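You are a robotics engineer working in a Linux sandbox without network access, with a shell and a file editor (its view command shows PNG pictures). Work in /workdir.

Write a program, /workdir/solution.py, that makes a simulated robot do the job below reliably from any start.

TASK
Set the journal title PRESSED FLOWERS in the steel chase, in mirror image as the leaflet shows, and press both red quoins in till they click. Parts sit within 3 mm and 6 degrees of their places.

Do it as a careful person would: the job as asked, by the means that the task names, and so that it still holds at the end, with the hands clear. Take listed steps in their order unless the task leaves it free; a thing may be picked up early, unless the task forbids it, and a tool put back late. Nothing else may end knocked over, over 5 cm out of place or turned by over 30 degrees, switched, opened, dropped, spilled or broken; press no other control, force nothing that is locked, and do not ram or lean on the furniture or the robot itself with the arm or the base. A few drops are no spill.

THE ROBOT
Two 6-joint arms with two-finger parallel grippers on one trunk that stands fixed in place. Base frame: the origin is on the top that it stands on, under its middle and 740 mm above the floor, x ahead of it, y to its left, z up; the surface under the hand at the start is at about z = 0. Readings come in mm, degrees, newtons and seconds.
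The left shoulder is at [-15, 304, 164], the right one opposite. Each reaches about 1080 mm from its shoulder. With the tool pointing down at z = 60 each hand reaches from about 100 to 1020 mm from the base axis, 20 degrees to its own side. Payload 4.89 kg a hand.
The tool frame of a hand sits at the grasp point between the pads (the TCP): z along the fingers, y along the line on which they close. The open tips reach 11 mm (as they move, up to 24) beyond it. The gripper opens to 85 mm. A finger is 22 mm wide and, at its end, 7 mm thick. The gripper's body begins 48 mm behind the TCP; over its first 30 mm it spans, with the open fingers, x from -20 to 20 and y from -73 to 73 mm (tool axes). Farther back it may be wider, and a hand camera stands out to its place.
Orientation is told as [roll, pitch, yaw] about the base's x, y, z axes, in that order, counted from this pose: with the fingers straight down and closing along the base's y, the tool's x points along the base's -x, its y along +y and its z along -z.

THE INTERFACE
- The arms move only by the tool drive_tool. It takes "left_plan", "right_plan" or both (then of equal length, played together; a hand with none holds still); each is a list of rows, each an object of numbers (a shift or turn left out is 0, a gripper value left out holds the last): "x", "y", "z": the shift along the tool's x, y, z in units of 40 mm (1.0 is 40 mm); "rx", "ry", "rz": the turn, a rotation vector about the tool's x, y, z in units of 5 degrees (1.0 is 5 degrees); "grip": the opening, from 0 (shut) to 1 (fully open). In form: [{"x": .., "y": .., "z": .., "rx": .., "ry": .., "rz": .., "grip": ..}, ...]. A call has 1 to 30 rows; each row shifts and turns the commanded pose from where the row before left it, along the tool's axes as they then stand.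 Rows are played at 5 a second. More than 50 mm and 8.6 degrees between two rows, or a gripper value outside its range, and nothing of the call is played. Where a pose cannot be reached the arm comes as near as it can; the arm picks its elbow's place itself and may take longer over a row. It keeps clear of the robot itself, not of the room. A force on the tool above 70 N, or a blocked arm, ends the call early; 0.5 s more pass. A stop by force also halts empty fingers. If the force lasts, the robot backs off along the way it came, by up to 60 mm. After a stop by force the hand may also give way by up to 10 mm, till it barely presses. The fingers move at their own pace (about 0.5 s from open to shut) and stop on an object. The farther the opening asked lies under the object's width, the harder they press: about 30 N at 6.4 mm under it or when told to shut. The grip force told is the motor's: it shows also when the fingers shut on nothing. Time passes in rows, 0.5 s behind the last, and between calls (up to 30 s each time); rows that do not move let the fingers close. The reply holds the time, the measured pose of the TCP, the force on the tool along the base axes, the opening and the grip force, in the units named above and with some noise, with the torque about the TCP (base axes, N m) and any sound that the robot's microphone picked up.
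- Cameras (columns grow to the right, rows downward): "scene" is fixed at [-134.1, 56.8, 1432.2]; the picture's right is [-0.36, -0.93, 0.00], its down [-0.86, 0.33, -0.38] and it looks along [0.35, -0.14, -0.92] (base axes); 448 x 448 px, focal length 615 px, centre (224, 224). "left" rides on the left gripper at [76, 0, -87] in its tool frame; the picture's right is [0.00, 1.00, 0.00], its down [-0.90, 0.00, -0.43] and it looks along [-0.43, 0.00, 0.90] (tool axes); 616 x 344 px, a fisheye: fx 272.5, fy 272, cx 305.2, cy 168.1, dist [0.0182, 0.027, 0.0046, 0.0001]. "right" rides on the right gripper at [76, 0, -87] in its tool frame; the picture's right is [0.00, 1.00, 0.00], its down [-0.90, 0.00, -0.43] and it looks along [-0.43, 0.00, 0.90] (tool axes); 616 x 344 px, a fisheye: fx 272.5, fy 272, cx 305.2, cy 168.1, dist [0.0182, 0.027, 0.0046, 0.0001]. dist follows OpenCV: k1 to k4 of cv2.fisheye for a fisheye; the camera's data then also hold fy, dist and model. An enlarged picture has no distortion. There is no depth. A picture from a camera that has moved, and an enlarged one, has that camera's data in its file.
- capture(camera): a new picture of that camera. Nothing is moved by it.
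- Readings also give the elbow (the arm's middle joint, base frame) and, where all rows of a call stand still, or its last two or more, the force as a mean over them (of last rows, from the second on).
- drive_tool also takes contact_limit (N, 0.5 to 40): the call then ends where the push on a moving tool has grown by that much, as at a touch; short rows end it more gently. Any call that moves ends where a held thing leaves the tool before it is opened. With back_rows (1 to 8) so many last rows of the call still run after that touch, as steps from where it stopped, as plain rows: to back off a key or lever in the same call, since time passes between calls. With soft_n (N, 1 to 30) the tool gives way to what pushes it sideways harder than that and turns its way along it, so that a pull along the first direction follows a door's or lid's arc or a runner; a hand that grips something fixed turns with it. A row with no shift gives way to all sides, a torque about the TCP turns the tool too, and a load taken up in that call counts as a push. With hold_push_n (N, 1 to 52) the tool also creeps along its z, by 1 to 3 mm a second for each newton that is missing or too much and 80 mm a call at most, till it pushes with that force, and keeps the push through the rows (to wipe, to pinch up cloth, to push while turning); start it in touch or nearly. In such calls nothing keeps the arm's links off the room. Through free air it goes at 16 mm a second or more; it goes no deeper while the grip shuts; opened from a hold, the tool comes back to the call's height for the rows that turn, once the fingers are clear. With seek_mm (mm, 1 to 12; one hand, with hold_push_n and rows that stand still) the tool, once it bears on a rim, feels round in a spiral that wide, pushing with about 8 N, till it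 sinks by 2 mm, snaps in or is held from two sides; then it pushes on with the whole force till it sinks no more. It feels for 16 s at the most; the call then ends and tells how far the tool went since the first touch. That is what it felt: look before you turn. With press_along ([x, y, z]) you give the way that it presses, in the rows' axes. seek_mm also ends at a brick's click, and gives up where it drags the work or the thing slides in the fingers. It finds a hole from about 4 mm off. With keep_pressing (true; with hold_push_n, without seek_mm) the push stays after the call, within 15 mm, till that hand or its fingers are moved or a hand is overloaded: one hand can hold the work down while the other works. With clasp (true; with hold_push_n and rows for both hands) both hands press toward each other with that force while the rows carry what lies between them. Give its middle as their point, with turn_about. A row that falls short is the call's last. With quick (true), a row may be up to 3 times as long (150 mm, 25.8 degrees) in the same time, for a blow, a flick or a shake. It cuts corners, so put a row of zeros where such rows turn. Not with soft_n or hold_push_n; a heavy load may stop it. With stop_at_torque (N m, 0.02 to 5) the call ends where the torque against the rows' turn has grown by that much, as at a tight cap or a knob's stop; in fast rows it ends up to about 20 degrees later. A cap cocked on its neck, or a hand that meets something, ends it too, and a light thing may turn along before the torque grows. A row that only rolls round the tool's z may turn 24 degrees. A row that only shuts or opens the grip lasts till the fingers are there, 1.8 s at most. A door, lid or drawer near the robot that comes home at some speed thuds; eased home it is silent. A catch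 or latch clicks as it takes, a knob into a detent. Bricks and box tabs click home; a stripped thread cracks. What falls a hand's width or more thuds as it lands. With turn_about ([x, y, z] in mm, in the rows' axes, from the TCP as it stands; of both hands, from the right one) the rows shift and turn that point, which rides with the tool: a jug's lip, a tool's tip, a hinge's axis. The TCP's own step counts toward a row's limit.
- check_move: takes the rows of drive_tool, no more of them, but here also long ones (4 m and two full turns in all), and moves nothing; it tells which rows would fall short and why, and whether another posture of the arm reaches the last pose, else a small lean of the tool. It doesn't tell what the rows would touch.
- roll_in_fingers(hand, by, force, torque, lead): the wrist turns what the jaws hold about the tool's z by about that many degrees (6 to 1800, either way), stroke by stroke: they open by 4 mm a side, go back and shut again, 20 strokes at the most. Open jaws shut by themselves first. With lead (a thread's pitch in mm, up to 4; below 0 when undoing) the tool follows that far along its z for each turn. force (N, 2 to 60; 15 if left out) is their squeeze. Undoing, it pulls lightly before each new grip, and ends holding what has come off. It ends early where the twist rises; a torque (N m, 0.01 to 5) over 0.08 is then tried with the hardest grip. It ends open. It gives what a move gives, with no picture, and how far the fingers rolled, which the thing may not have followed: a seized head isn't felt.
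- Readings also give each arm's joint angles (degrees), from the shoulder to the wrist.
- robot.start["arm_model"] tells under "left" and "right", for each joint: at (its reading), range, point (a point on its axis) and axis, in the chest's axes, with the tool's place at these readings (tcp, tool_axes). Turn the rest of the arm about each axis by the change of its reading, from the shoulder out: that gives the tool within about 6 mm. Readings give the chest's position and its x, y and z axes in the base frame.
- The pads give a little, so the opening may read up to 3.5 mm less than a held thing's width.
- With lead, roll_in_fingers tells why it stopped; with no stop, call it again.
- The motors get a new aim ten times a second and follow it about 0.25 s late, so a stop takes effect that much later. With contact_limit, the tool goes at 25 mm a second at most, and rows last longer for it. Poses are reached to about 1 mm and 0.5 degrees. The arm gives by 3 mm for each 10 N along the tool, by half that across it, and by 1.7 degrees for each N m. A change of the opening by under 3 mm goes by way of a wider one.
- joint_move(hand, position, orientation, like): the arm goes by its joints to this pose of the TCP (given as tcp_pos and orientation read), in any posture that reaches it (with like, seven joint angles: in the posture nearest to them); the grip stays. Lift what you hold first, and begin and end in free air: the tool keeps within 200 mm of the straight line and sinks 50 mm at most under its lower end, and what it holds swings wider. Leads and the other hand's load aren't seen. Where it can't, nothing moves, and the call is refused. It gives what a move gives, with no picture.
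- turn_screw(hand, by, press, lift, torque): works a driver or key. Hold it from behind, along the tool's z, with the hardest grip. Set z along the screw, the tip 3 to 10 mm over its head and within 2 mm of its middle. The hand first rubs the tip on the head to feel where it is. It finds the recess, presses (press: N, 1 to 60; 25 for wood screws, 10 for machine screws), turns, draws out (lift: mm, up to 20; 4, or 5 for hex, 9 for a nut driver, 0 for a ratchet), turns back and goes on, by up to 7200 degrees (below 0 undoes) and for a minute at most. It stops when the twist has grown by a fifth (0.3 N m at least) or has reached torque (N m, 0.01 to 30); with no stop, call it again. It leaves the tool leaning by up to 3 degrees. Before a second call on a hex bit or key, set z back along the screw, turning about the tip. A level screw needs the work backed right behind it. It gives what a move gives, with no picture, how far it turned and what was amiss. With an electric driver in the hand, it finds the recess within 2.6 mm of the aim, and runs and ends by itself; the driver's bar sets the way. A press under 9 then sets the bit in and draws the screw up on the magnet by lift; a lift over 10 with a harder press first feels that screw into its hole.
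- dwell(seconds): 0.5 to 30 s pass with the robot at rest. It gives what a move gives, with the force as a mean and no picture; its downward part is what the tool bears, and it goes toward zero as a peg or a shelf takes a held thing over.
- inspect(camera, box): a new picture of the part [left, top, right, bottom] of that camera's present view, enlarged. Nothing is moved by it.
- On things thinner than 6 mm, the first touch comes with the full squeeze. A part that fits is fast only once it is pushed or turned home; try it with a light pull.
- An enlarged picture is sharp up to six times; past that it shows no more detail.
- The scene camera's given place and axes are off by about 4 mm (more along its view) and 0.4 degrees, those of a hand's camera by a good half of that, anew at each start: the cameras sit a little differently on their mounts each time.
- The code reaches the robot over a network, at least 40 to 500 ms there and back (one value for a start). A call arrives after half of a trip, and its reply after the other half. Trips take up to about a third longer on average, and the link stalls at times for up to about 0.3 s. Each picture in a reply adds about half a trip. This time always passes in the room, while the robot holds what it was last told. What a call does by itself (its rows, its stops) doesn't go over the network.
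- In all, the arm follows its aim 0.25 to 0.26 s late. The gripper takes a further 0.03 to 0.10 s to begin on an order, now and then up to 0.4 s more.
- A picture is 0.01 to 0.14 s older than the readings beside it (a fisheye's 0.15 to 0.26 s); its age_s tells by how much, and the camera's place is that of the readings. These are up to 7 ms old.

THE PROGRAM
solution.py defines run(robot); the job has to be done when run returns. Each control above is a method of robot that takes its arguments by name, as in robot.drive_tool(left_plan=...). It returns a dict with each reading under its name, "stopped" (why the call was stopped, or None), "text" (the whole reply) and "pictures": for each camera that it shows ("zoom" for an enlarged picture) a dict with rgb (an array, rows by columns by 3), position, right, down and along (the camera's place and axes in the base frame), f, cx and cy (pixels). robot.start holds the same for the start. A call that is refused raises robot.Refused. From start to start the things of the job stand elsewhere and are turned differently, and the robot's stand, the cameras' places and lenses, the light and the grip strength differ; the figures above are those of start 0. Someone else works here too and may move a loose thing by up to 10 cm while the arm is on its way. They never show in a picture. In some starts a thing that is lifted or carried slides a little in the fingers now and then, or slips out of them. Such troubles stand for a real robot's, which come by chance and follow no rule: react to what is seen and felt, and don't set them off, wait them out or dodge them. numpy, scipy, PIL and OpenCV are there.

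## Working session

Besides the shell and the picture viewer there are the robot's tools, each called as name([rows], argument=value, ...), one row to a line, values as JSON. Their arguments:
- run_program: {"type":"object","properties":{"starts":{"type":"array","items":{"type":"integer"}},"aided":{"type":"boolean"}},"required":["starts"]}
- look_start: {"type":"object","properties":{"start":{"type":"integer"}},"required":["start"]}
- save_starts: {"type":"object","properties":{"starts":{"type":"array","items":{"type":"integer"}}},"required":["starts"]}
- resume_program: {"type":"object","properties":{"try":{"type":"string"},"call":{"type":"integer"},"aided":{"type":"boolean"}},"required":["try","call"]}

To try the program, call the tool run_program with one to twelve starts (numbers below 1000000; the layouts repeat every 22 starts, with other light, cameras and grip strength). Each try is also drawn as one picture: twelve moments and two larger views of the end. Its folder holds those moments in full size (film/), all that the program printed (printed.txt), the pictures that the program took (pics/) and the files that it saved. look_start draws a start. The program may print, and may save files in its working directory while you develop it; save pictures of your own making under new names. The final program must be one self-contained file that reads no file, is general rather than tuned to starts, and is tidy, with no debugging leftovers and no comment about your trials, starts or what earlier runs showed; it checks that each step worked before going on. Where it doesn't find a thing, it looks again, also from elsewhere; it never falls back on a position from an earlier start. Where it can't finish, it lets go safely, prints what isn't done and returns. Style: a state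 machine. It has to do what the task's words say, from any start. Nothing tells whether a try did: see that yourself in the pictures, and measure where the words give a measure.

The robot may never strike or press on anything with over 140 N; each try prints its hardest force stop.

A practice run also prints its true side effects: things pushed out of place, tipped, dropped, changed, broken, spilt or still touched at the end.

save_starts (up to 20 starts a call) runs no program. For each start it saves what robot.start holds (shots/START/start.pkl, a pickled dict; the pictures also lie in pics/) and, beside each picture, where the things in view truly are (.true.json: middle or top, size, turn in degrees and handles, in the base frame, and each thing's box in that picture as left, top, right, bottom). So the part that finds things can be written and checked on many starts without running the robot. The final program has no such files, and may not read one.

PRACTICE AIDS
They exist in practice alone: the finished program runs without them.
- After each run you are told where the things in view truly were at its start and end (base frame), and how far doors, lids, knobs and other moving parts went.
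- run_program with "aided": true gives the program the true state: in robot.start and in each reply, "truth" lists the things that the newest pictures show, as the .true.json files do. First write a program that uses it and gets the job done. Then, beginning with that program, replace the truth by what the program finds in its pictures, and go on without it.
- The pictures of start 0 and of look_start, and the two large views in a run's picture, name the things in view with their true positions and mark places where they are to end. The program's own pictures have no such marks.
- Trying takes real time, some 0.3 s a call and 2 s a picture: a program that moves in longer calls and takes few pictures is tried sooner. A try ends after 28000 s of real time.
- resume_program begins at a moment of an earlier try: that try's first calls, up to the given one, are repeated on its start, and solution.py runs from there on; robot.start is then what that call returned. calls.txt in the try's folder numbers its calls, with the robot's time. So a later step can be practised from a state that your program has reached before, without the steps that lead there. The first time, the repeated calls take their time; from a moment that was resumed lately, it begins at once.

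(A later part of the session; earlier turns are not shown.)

View /workdir/dev/m0.png

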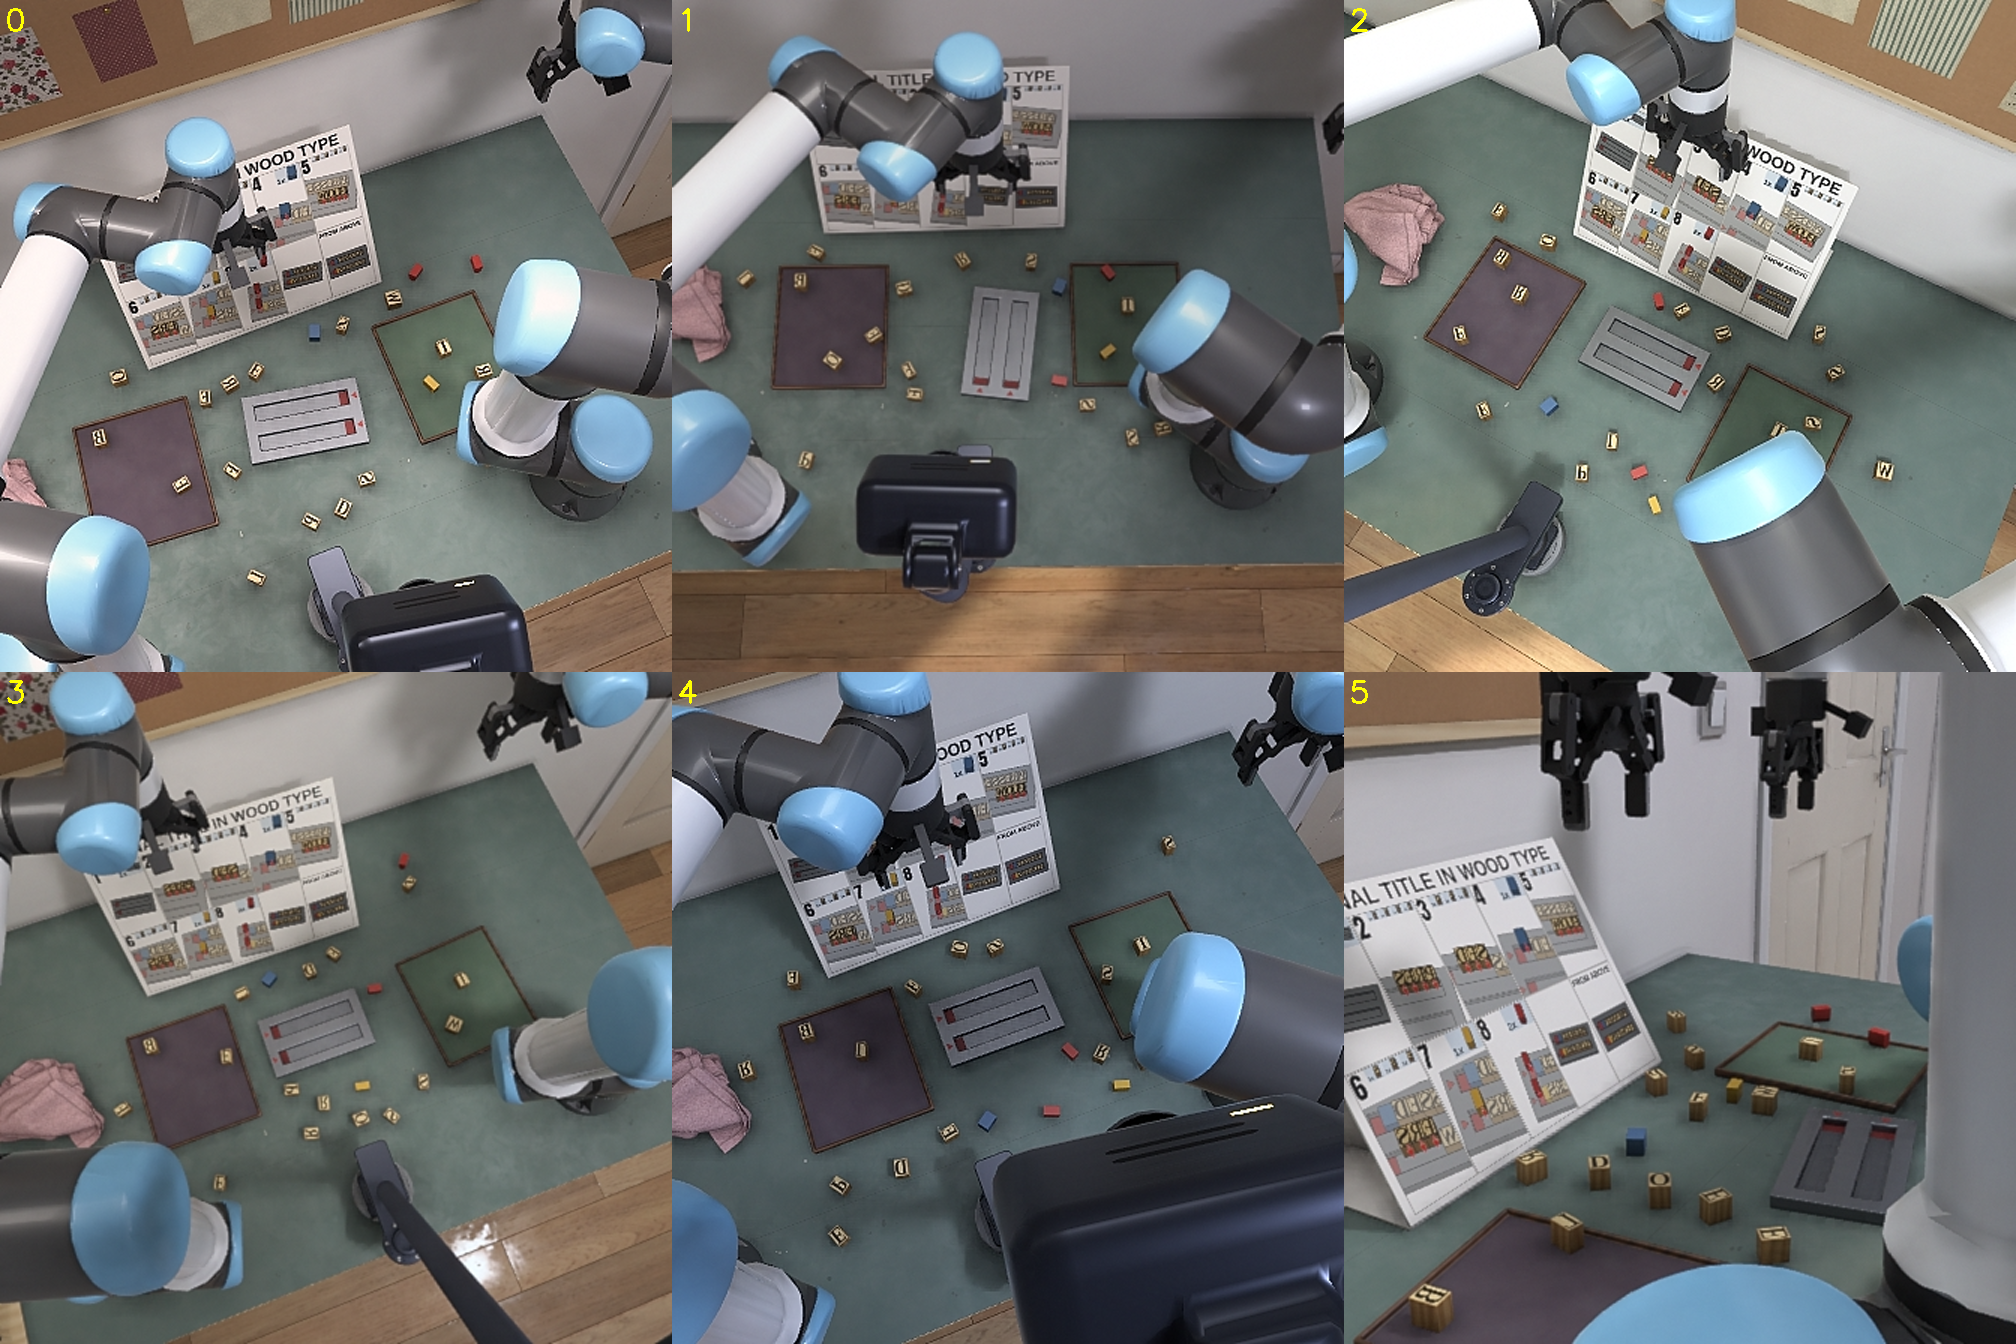

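View /workdir/dev/m1.png

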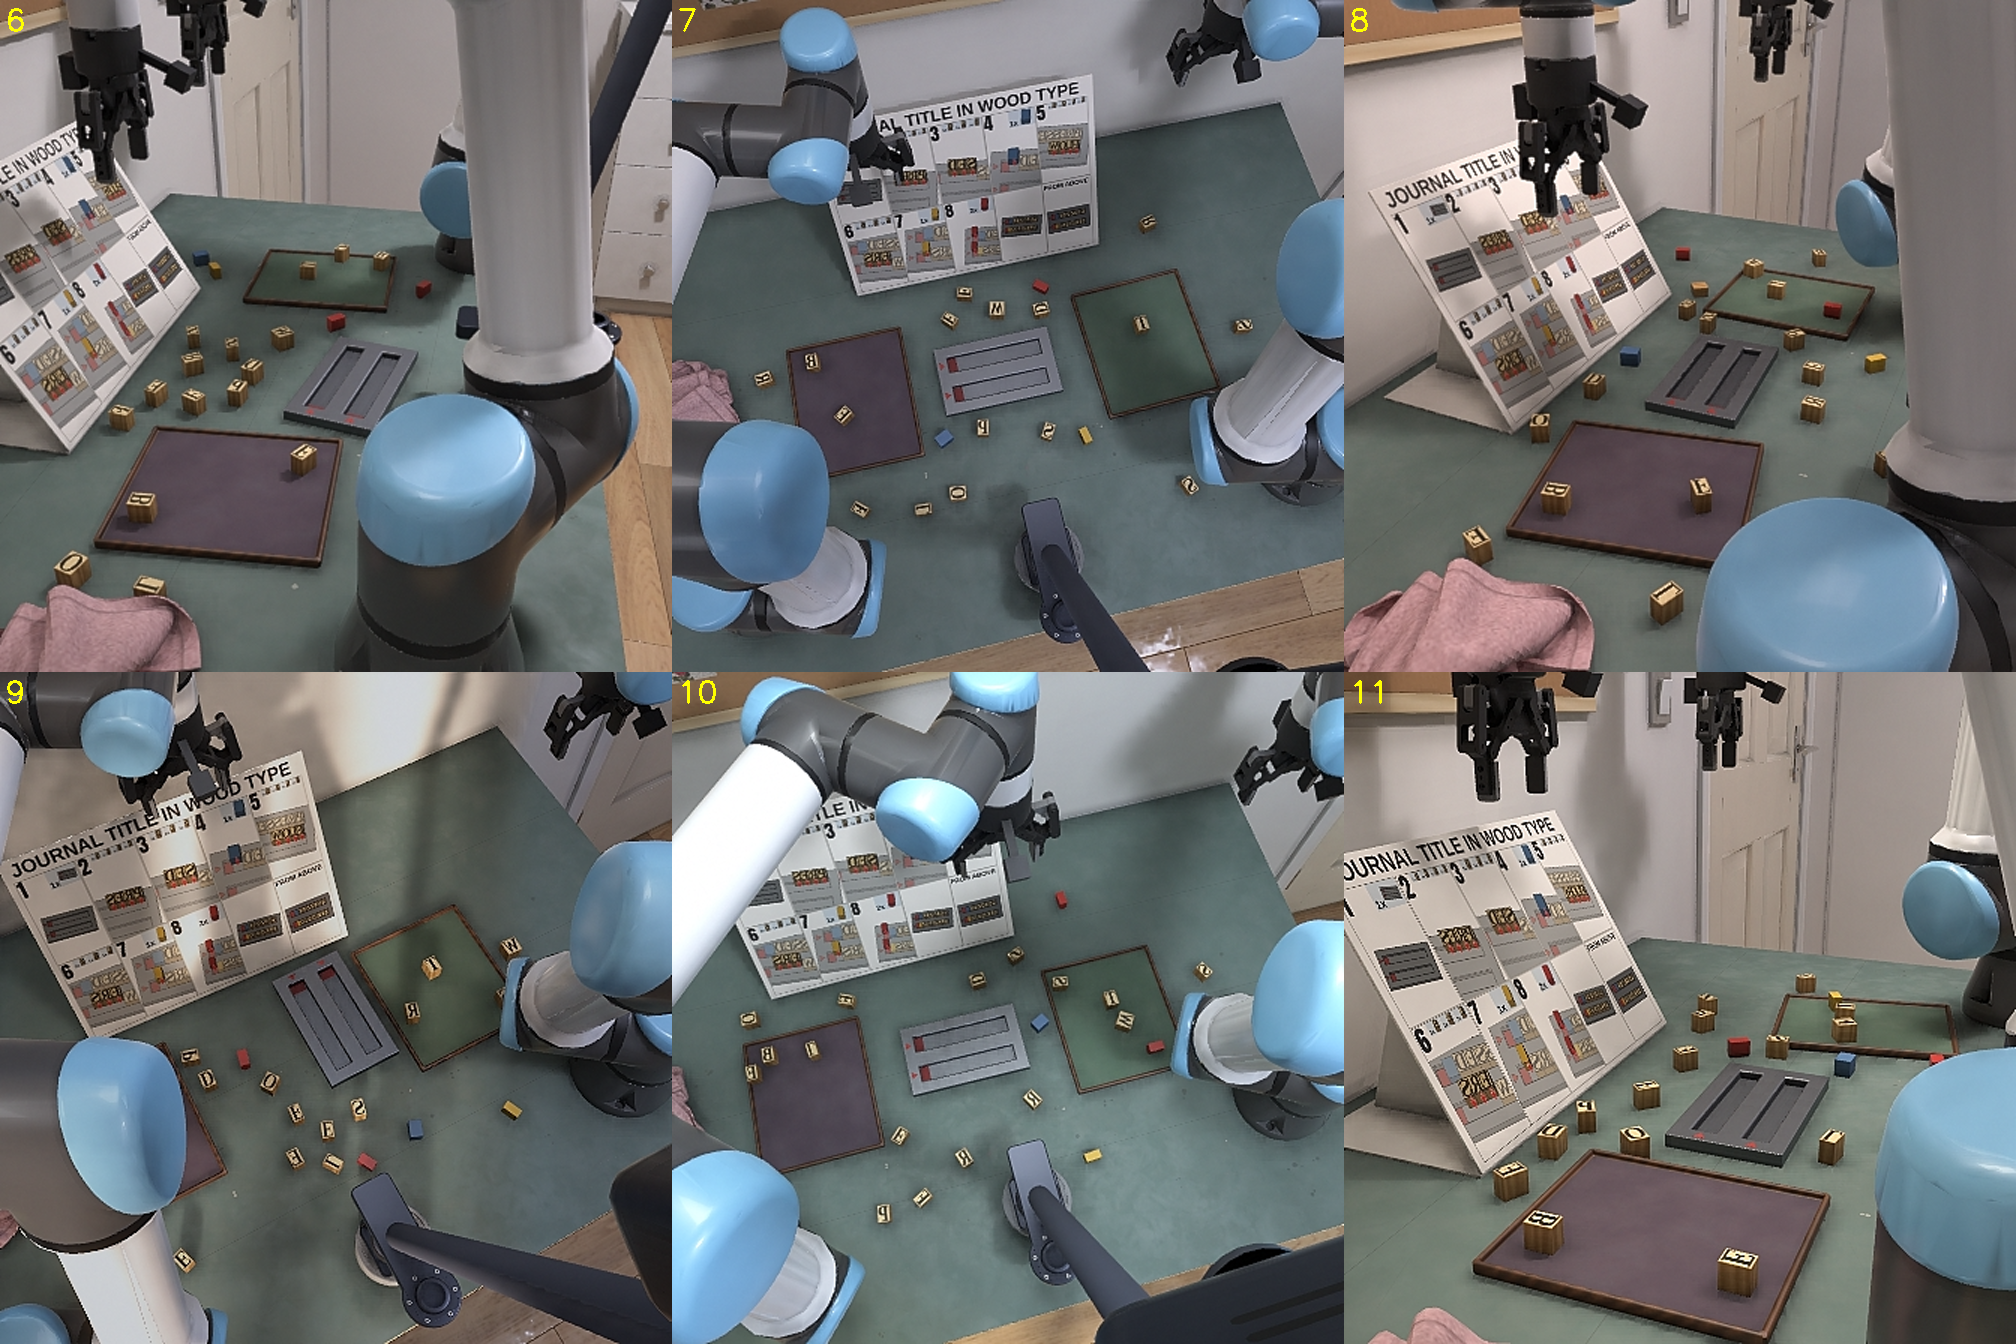

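View /workdir/dev/m2.png

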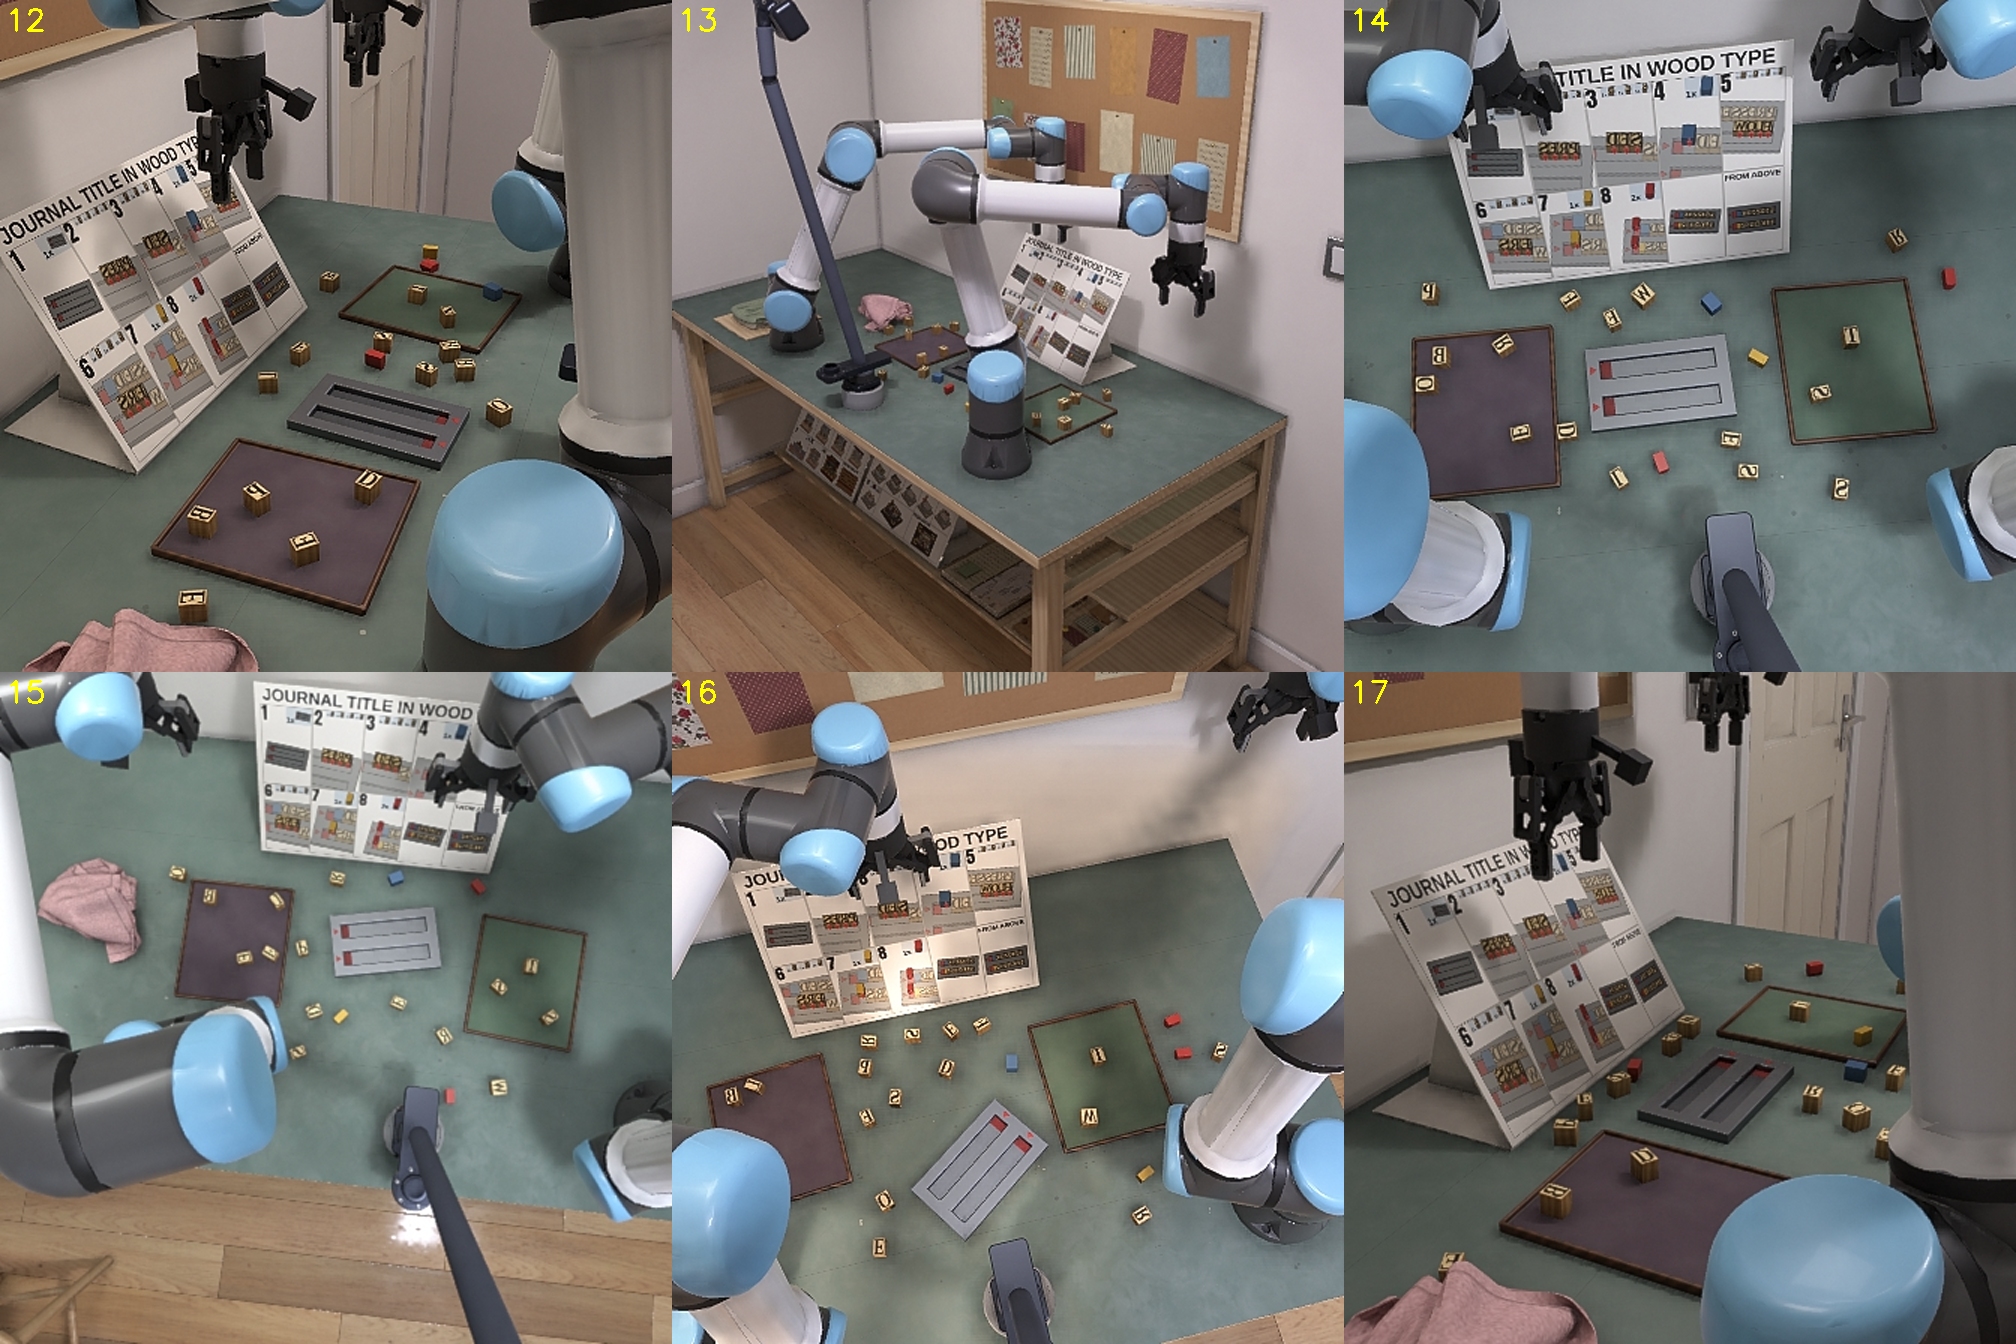

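View /workdir/dev/m3.png

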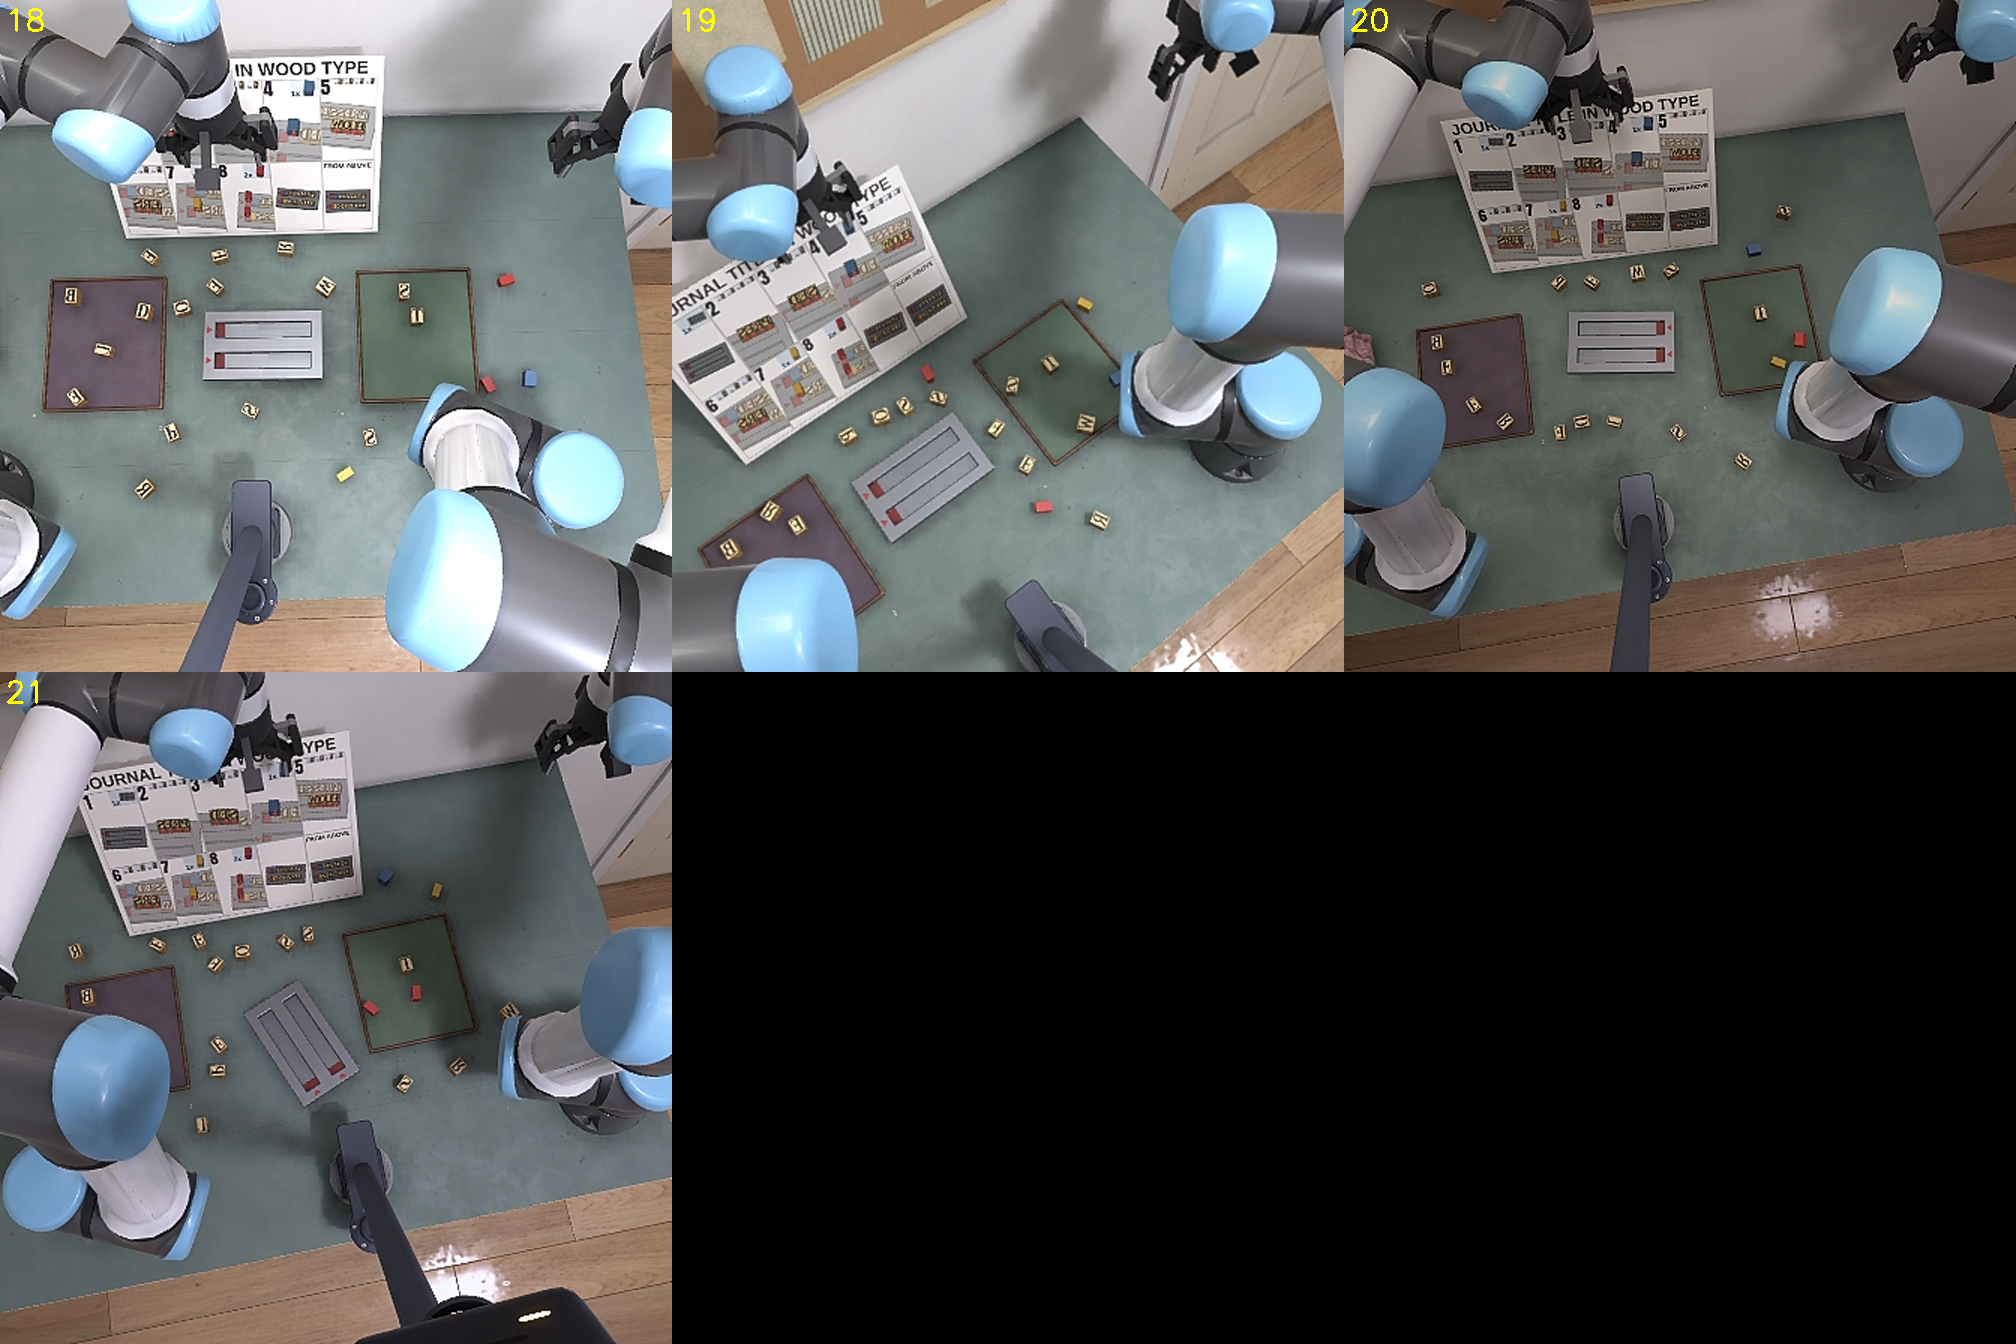

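```bash
cd /workdir; cat > dev/base.py <<'E'
import numpy as np, cv2, pickle, time
from scipy.spatial.transform import Rotation as Rot
R0=np.diag([-1.,1,-1])
def rot_of(o): return Rot.from_euler('xyz',o,degrees=True).as_matrix()@R0
class Arm:
    def __init__(s,robot,h,st):
        s.robot=robot;s.h=h;s.r=st
        s.p=np.array(st[h+'_tcp_pos'],float);s.R=rot_of(st[h+'_orientation'])
    def rows(s,p,R,step=40,astep=7.5,n=None):
        p=np.array(p,float)
        rv=Rot.from_matrix(s.R.T@R).as_rotvec(degrees=True)
        n=n or max(1,int(np.ceil(max(np.linalg.norm(p-s.p)/step,np.linalg.norm(rv)/astep))))
        out=[];Rc=s.R.copy();d=(p-s.p)/n
        for i in range(n):
            t=Rc.T@d/40
            out.append(dict(x=t[0],y=t[1],z=t[2],rx=rv[0]/n/5,ry=rv[1]/n/5,rz=rv[2]/n/5))
            Rc=Rc@Rot.from_rotvec(rv/n,degrees=True).as_matrix()
        s.p=p;s.R=R
        return [{k:float(v) for k,v in r.items()} for r in out]
    def go(s,p,o=(0,0,0),grip=None,step=40,n=None,**kw):
        rows=s.rows(p,rot_of(o),step=step,n=n)
        if grip is not None: rows[0]['grip']=grip/85
        for i in range(0,len(rows),30):
            s.r=s.robot.drive_tool(**{s.h+'_plan':rows[i:i+30]},**kw)
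        r=s.r
        print(s.h,'go',np.round(p,1),o,'->',r[s.h+'_tcp_pos'],r[s.h+'_orientation'],r[s.h+'_ft_force'],r[s.h+'_opening'],r['stopped'],list(r.get('pictures',{})),r['time'])
        return r
E
cat dev/base.py > solution.py; cat >> solution.py <<'E'
def run(robot):
    st=robot.start
    L=Arm(robot,'left',st)
    r=L.go([400,0,260],(0,-10,0))
    print(r['text'])
    t=time.time()
    r=robot.capture(camera='left'); print(r['text'],time.time()-t)
    for b in ([100,100,310,300],[300,100,520,300]):
        r=robot.inspect(camera='left',box=b); print(r['text'],{k:v for k,v in r['pictures']['zoom'].items() if k!='rgb'},r['pictures']['zoom']['rgb'].shape)
    L.go([400,0,260],(0,0,0))
    L.go([300,0,160],(0,25,0))
    r=robot.capture(camera='left')
    r=robot.inspect(camera='left',box=[200,60,420,260])
    print(robot.start['truth'])
    print(dir(robot))
E
```

```text
(no output)
```

run_program(starts=[7], aided=true)

```text
start 7: the program ran to its end; ended at 7 s after 8 calls; force stops 0; side effects: none; picture: runs/004_start7/film.png
truly, at the start (base frame, mm): steel chase middle [300.0, 10.0, 7.0], turned -90.0 degrees; letter p block middle [211.0, 53.0, 12.0], turned -101.0 degrees; letter r block middle [500.0, -300.0, 12.0], turned 14.0 degrees; letter e block middle [277.0, 261.0, 18.0], turned -144.0 degrees; letter s block middle [55.0, -235.0, 12.0], turned 110.0 degrees; letter s block middle [283.0, -400.0, 12.0], turned -7.0 degrees; letter e block middle [399.0, 69.0, 12.0], turned 134.0 degrees; letter d block middle [384.0, -82.0, 12.0], turned -179.0 degrees; wide spacer block middle [209.0, 116.0, 10.0], turned -155.0 degrees; letter f block middle [130.0, 259.0, 12.0], turned -41.0 degrees; letter l block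 middle [109.0, 167.0, 12.0], turned -4.0 degrees; letter o block middle [121.0, 111.0, 12.0], turned -7.0 degrees; letter w block middle [400.0, -11.0, 12.0], turned 77.0 degrees; letter e block middle [440.0, 35.0, 12.0], turned 164.0 degrees; letter r block middle [365.0, 377.0, 12.0], turned -172.0 degrees; letter s block middle [183.0, -45.0, 12.0], turned -121.0 degrees
truly, at the end (base frame, mm): steel chase middle [300.0, 10.0, 7.0], turned -90.0 degrees; letter p block middle [211.0, 53.0, 12.0], turned -101.0 degrees; letter r block middle [500.0, -300.0, 12.0], turned 14.0 degrees; letter e block middle [277.0, 261.0, 18.0], turned -144.0 degrees; letter s block middle [55.0, -235.0, 12.0], turned 110.0 degrees; letter s block middle [283.0, -400.0, 12.0], turned -7.0 degrees; letter e block middle [399.0, 69.0, 12.0], turned 134.0 degrees; letter d block middle [384.0, -82.0, 12.0], turned -179.0 degrees; wide spacer block middle [209.0, 116.0, 10.0], turned -155.0 degrees; letter f block middle [130.0, 259.0, 12.0], turned -41.0 degrees; letter l block middle [109.0, 167.0, 12.0], turned -4.0 degrees; letter o block middle [121.0, 111.0, 12.0], turned -7.0 degrees; letter w block middle [400.0, -11.0, 12.0], turned 77.0 degrees; letter e block middle [440.0, 35.0, 12.0], turned 164.0 degrees; letter r block middle [365.0, 377.0, 12.0], turned -172.0 degrees; letter s block middle [183.0, -45.0, 12.0], turned -121.0 degrees
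ize': [17.0, 24.0, 23.0], 'yaw': -101.0, 'tilt': 0, 'foot_top_z': [0.0, 23.0]}, {'name': 'letter r block', 'centre': [500.0, -300.0, 12.0], 'size': [18.0, 24.0, 23.0], 'yaw': 14.0, 'tilt': 0, 'foot_top_z': [0.0, 23.0]}, {'name': 'letter e block', 'centre': [277.0, 261.0, 18.0], 'size': [16.0, 24.0, 23.0], 'yaw': -144.0, 'tilt': 0, 'foot_top_z': [6.0, 29.0]}, {'name': 'letter s block', 'centre': [55.0, -235.0, 12.0], 'size': [16.0, 24.0, 23.0], 'yaw': 110.0, 'tilt': 0, 'foot_top_z': [0.0, 23.0]}, {'name': 'letter s block', 'centre': [283.0, -400.0, 12.0], 'size': [16.0, 24.0, 23.0], 'yaw': -7.0, 'tilt': 0, 'foot_top_z': [0.0, 23.0]}, {'name': 'letter e block', 'centre': [399.0, 69.0, 12.0], 'size': [16.0, 24.0, 23.0], 'yaw': 134.0, 'tilt': 0, 'foot_top_z': [0.0, 23.0]}, {'name': 'letter d block', 'centre': [384.0, -82.0, 12.0], 'size': [19.0, 24.0, 23.0], 'yaw': -179.0, 'tilt': 0, 'foot_top_z': [0.0, 23.0]}, {'name': 'wide spacer block', 'centre': [209.0, 116.0, 10.0], 'size': [18.0, 24.0, 20.0], 'yaw': -155.0, 'tilt': 0, 'foot_top_z': [0.0, 20.0]}, {'name': 'letter f block', 'centre': [130.0, 259.0, 12.0], 'size': [16.0, 24.0, 23.0], 'yaw': -41.0, 'tilt': 0, 'foot_top_z': [0.0, 23.0]}, {'name': 'letter l block', 'centre': [109.0, 167.0, 12.0], 'size': [15.0, 24.0, 23.0], 'yaw': -4.0, 'tilt': 0, 'foot_top_z': [0.0, 23.0]}, {'name': 'letter o block', 'centre': [121.0, 111.0, 12.0], 'size': [20.0, 24.0, 23.0], 'yaw': -7.0, 'tilt': 0, 'foot_top_z': [0.0, 23.0]}, {'name': 'letter w block', 'centre': [400.0, -11.0, 12.0], 'size': [24.0, 24.0, 23.0], 'yaw': 77.0, 'tilt': 0, 'foot_top_z': [0.0, 23.0]}, {'name': 'letter e block', 'centre': [440.0, 35.0, 12.0], 'size': [16.0, 24.0, 23.0], 'yaw': 164.0, 'tilt': 0, 'foot_top_z': [0.0, 23.0]}, {'name': 'letter r block', 'centre': [365.0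, 377.0, 12.0], 'size': [18.0, 24.0, 23.0], 'yaw': -172.0, 'tilt': 0, 'foot_top_z': [0.0, 23.0]}, {'name': 'letter s block', 'centre': [183.0, -45.0, 12.0], 'size': [16.0, 24.0, 23.0], 'yaw': -121.0, 'tilt': 0, 'foot_top_z': [0.0, 23.0]}]
['Refused', '__class__', '__delattr__', '__dict__', '__dir__', '__doc__', '__eq__', '__firstlineno__', '__format__', '__ge__', '__getattr__', '__getattribute__', '__getstate__', '__gt__', '__hash__', '__init__', '__init_subclass__', '__le__', '__lt__', '__module__', '__ne__', '__new__', '__reduce__', '__reduce_ex__', '__repr__', '__setattr__', '__sizeof__', '__static_attributes__', '__str__', '__subclasshook__', '__weakref__', '_answer', '_n', 'start']
```

```bash
cd /workdir/runs/004_start7; ls -R . | head -60; cut -c1-400 printed.txt; cat calls.txt
```

```text
.:
calls.txt
film
film.png
pics
printed.txt
solution.py

./film:
00_0s.png
01_0s.png
02_0s.png
03_6s.png
04_6s.png
05_6s.png
06_6s.png
07_6s.png
08_6s.png
09_7s.png
10_7s.png
11_7s.png

./pics:
000_left.json
000_left.png
000_right.json
000_right.png
000_scene.json
000_scene.png
002_left.json
002_left.png
003_zoom.json
003_zoom.png
004_zoom.json
004_zoom.png
008_left.json
008_left.png
009_zoom.json
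009_zoom.png
left go [400   0 260] (0, -10, 0) -> [401.1, -1.4, 260.1] [0.1, -10.2, -0.2] [-0.4, -0.1, 0.1] 85.1 None [] 1.9
time: 1.9
left_tcp_pos: [401.1, -1.4, 260.1]
left_orientation: [0.1, -10.2, -0.2]
left_ft_force: [-0.4, -0.1, 0.1]
left_moment: [-0.02, 0.03, 0.03]
left_opening: 85.1
left_grip_force: 0.0
left_joint angles: [39.7, 3.0, 0.0, 102.4, 113.2, 96.6, 39.1]
left_elbow: [70.9, 402.3, 588.5]
right_tcp_pos: [618.9, -389.3, 239.2]
right_orientation: [0.0, 0.0, 0.0]
right_ft_force: [-0.6, 1.4, -0.3]
right_moment: [0.0, 0.01, 0.01]
right_opening: 85.2
right_grip_force: 0.0
right_joint angles: [-10.7, 8.8, 0.0, 96.4, 105.2, 90.0, -10.7]
right_elbow: [123.6, -423.4, 583.9]
left joints allow a turn about the tool's z of: [210.0, -130.0]
chest position: [0.0, 0.1, 163.9]
chest axes: [[1.0, 0.0, 0.0], [0.0, 1.0, 0.0], [0.0, 0.0, 1.0]]
taken 2.101560115814209
2.23 times; it has an f, cx and cy of its own {'position': array([311.6,  -1.3, 333.1]), 'right': array([ 0.0042,  1.    , -0.0014]), 'down': array([ 0.8138, -0.0026,  0.5812]), 'along': array([ 0.5812, -0.0036, -0.8138]), 'f': 608.2, 'cx': 604.3, 'cy': 207.4, 'age_s': 0.18} (616, 616, 3)
2.09 times; it has an f, cx and cy of its own {'position': array([311.6,  -1.3, 333.1]), 'right': array([ 0.0042,  1.    , -0.0014]), 'down': array([ 0.8138, -0.0026,  0.5812]), 'along': array([ 0.5812, -0.0036, -0.8138]), 'f': 569.0, 'cx': 11.6, 'cy': 211.9, 'age_s': 0.177} (616, 616, 3)
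left go [400   0 260] (0, 0, 0) -> [400.2, -1.1, 260.4] [-0.1, 0.0, 0.2] [-0.1, 0.4, -0.1] 85.1 None [] 4.6
left go [300   0 160] (0, 25, 0) -> [302.4, -0.3, 160.0] [-0.2, 25.1, -0.2] [0.0, 1.0, 0.6] 85.1 None [] 6.1
[{'name': 'steel chase', 'centre': [300.0, 10.0, 7.0], 'size': [190.0, 112.0, 13.0], 'yaw': -90.0, 'tilt': 0, 'foot_top_z': [0.0, 13.0]}, {'name': 'letter p block', 'centre': [211.0, 53.0, 12.0], 'size': [17.0, 24.0, 23.0], 'yaw': -101.0, 'tilt': 0, 'foot_top_z': [0.0, 23.0]}, {'name': 'letter r block', 'centre': [500.0, -300.0, 12.0], 'size': [18.0, 24.0, 23.0], 'yaw': 14.0, 'tilt': 0, 'foot_top_
['Refused', '__class__', '__delattr__', '__dict__', '__dir__', '__doc__', '__eq__', '__firstlineno__', '__format__', '__ge__', '__getattr__', '__getattribute__', '__getstate__', '__gt__', '__hash__', '__init__', '__init_subclass__', '__le__', '__lt__', '__module__', '__ne__', '__new__', '__reduce__', '__reduce_ex__', '__repr__', '__setattr__', '__sizeof__', '__static_attributes__', '__str__', '__s
1 1.9 s drive_tool
2 2.3 s capture
3 2.8 s inspect
4 3.2 s inspect
5 4.6 s drive_tool
6 6.1 s drive_tool
7 6.5 s capture
8 7.0 s inspect
```

View /workdir/runs/004_start7/film.png

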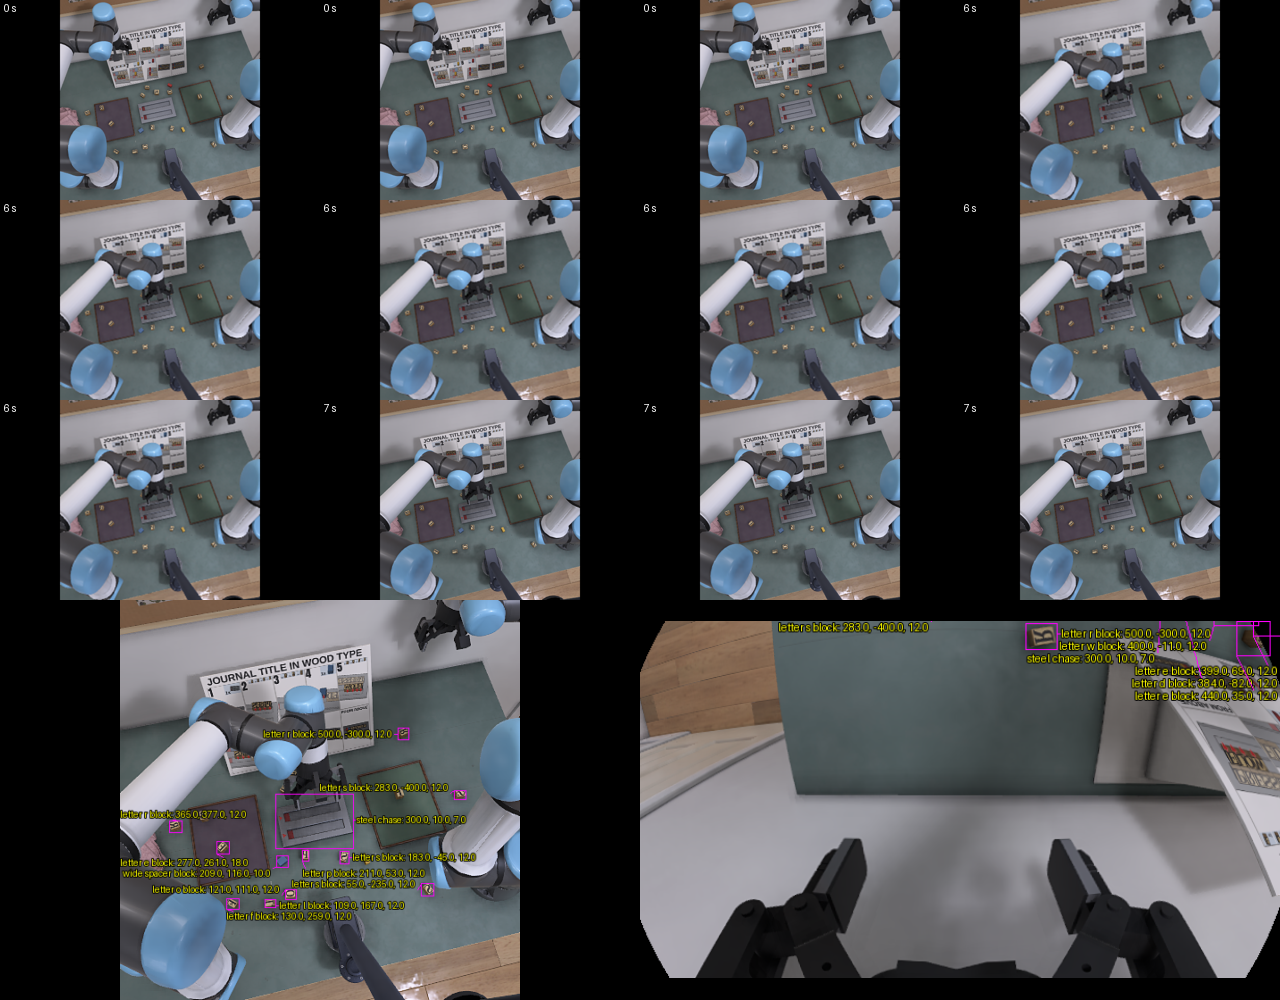

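```bash
cd /workdir; python3 -c "
import cv2,numpy as np
a=cv2.imread('runs/004_start7/pics/003_zoom.png');b=cv2.imread('runs/004_start7/pics/004_zoom.png')
cv2.imwrite('dev/v.png',cv2.resize(np.hstack([a,b])[::-1,::-1],None,fx=1.5,fy=1.5,interpolation=cv2.INTER_CUBIC))
a=cv2.imread('runs/004_start7/pics/008_left.png');b=cv2.imread('runs/004_start7/pics/009_zoom.png')
cv2.imwrite('dev/v2.png',np.hstack([cv2.resize(a,(1103,616),interpolation=cv2.INTER_CUBIC),b]))
"
```

```text
(no output)
```

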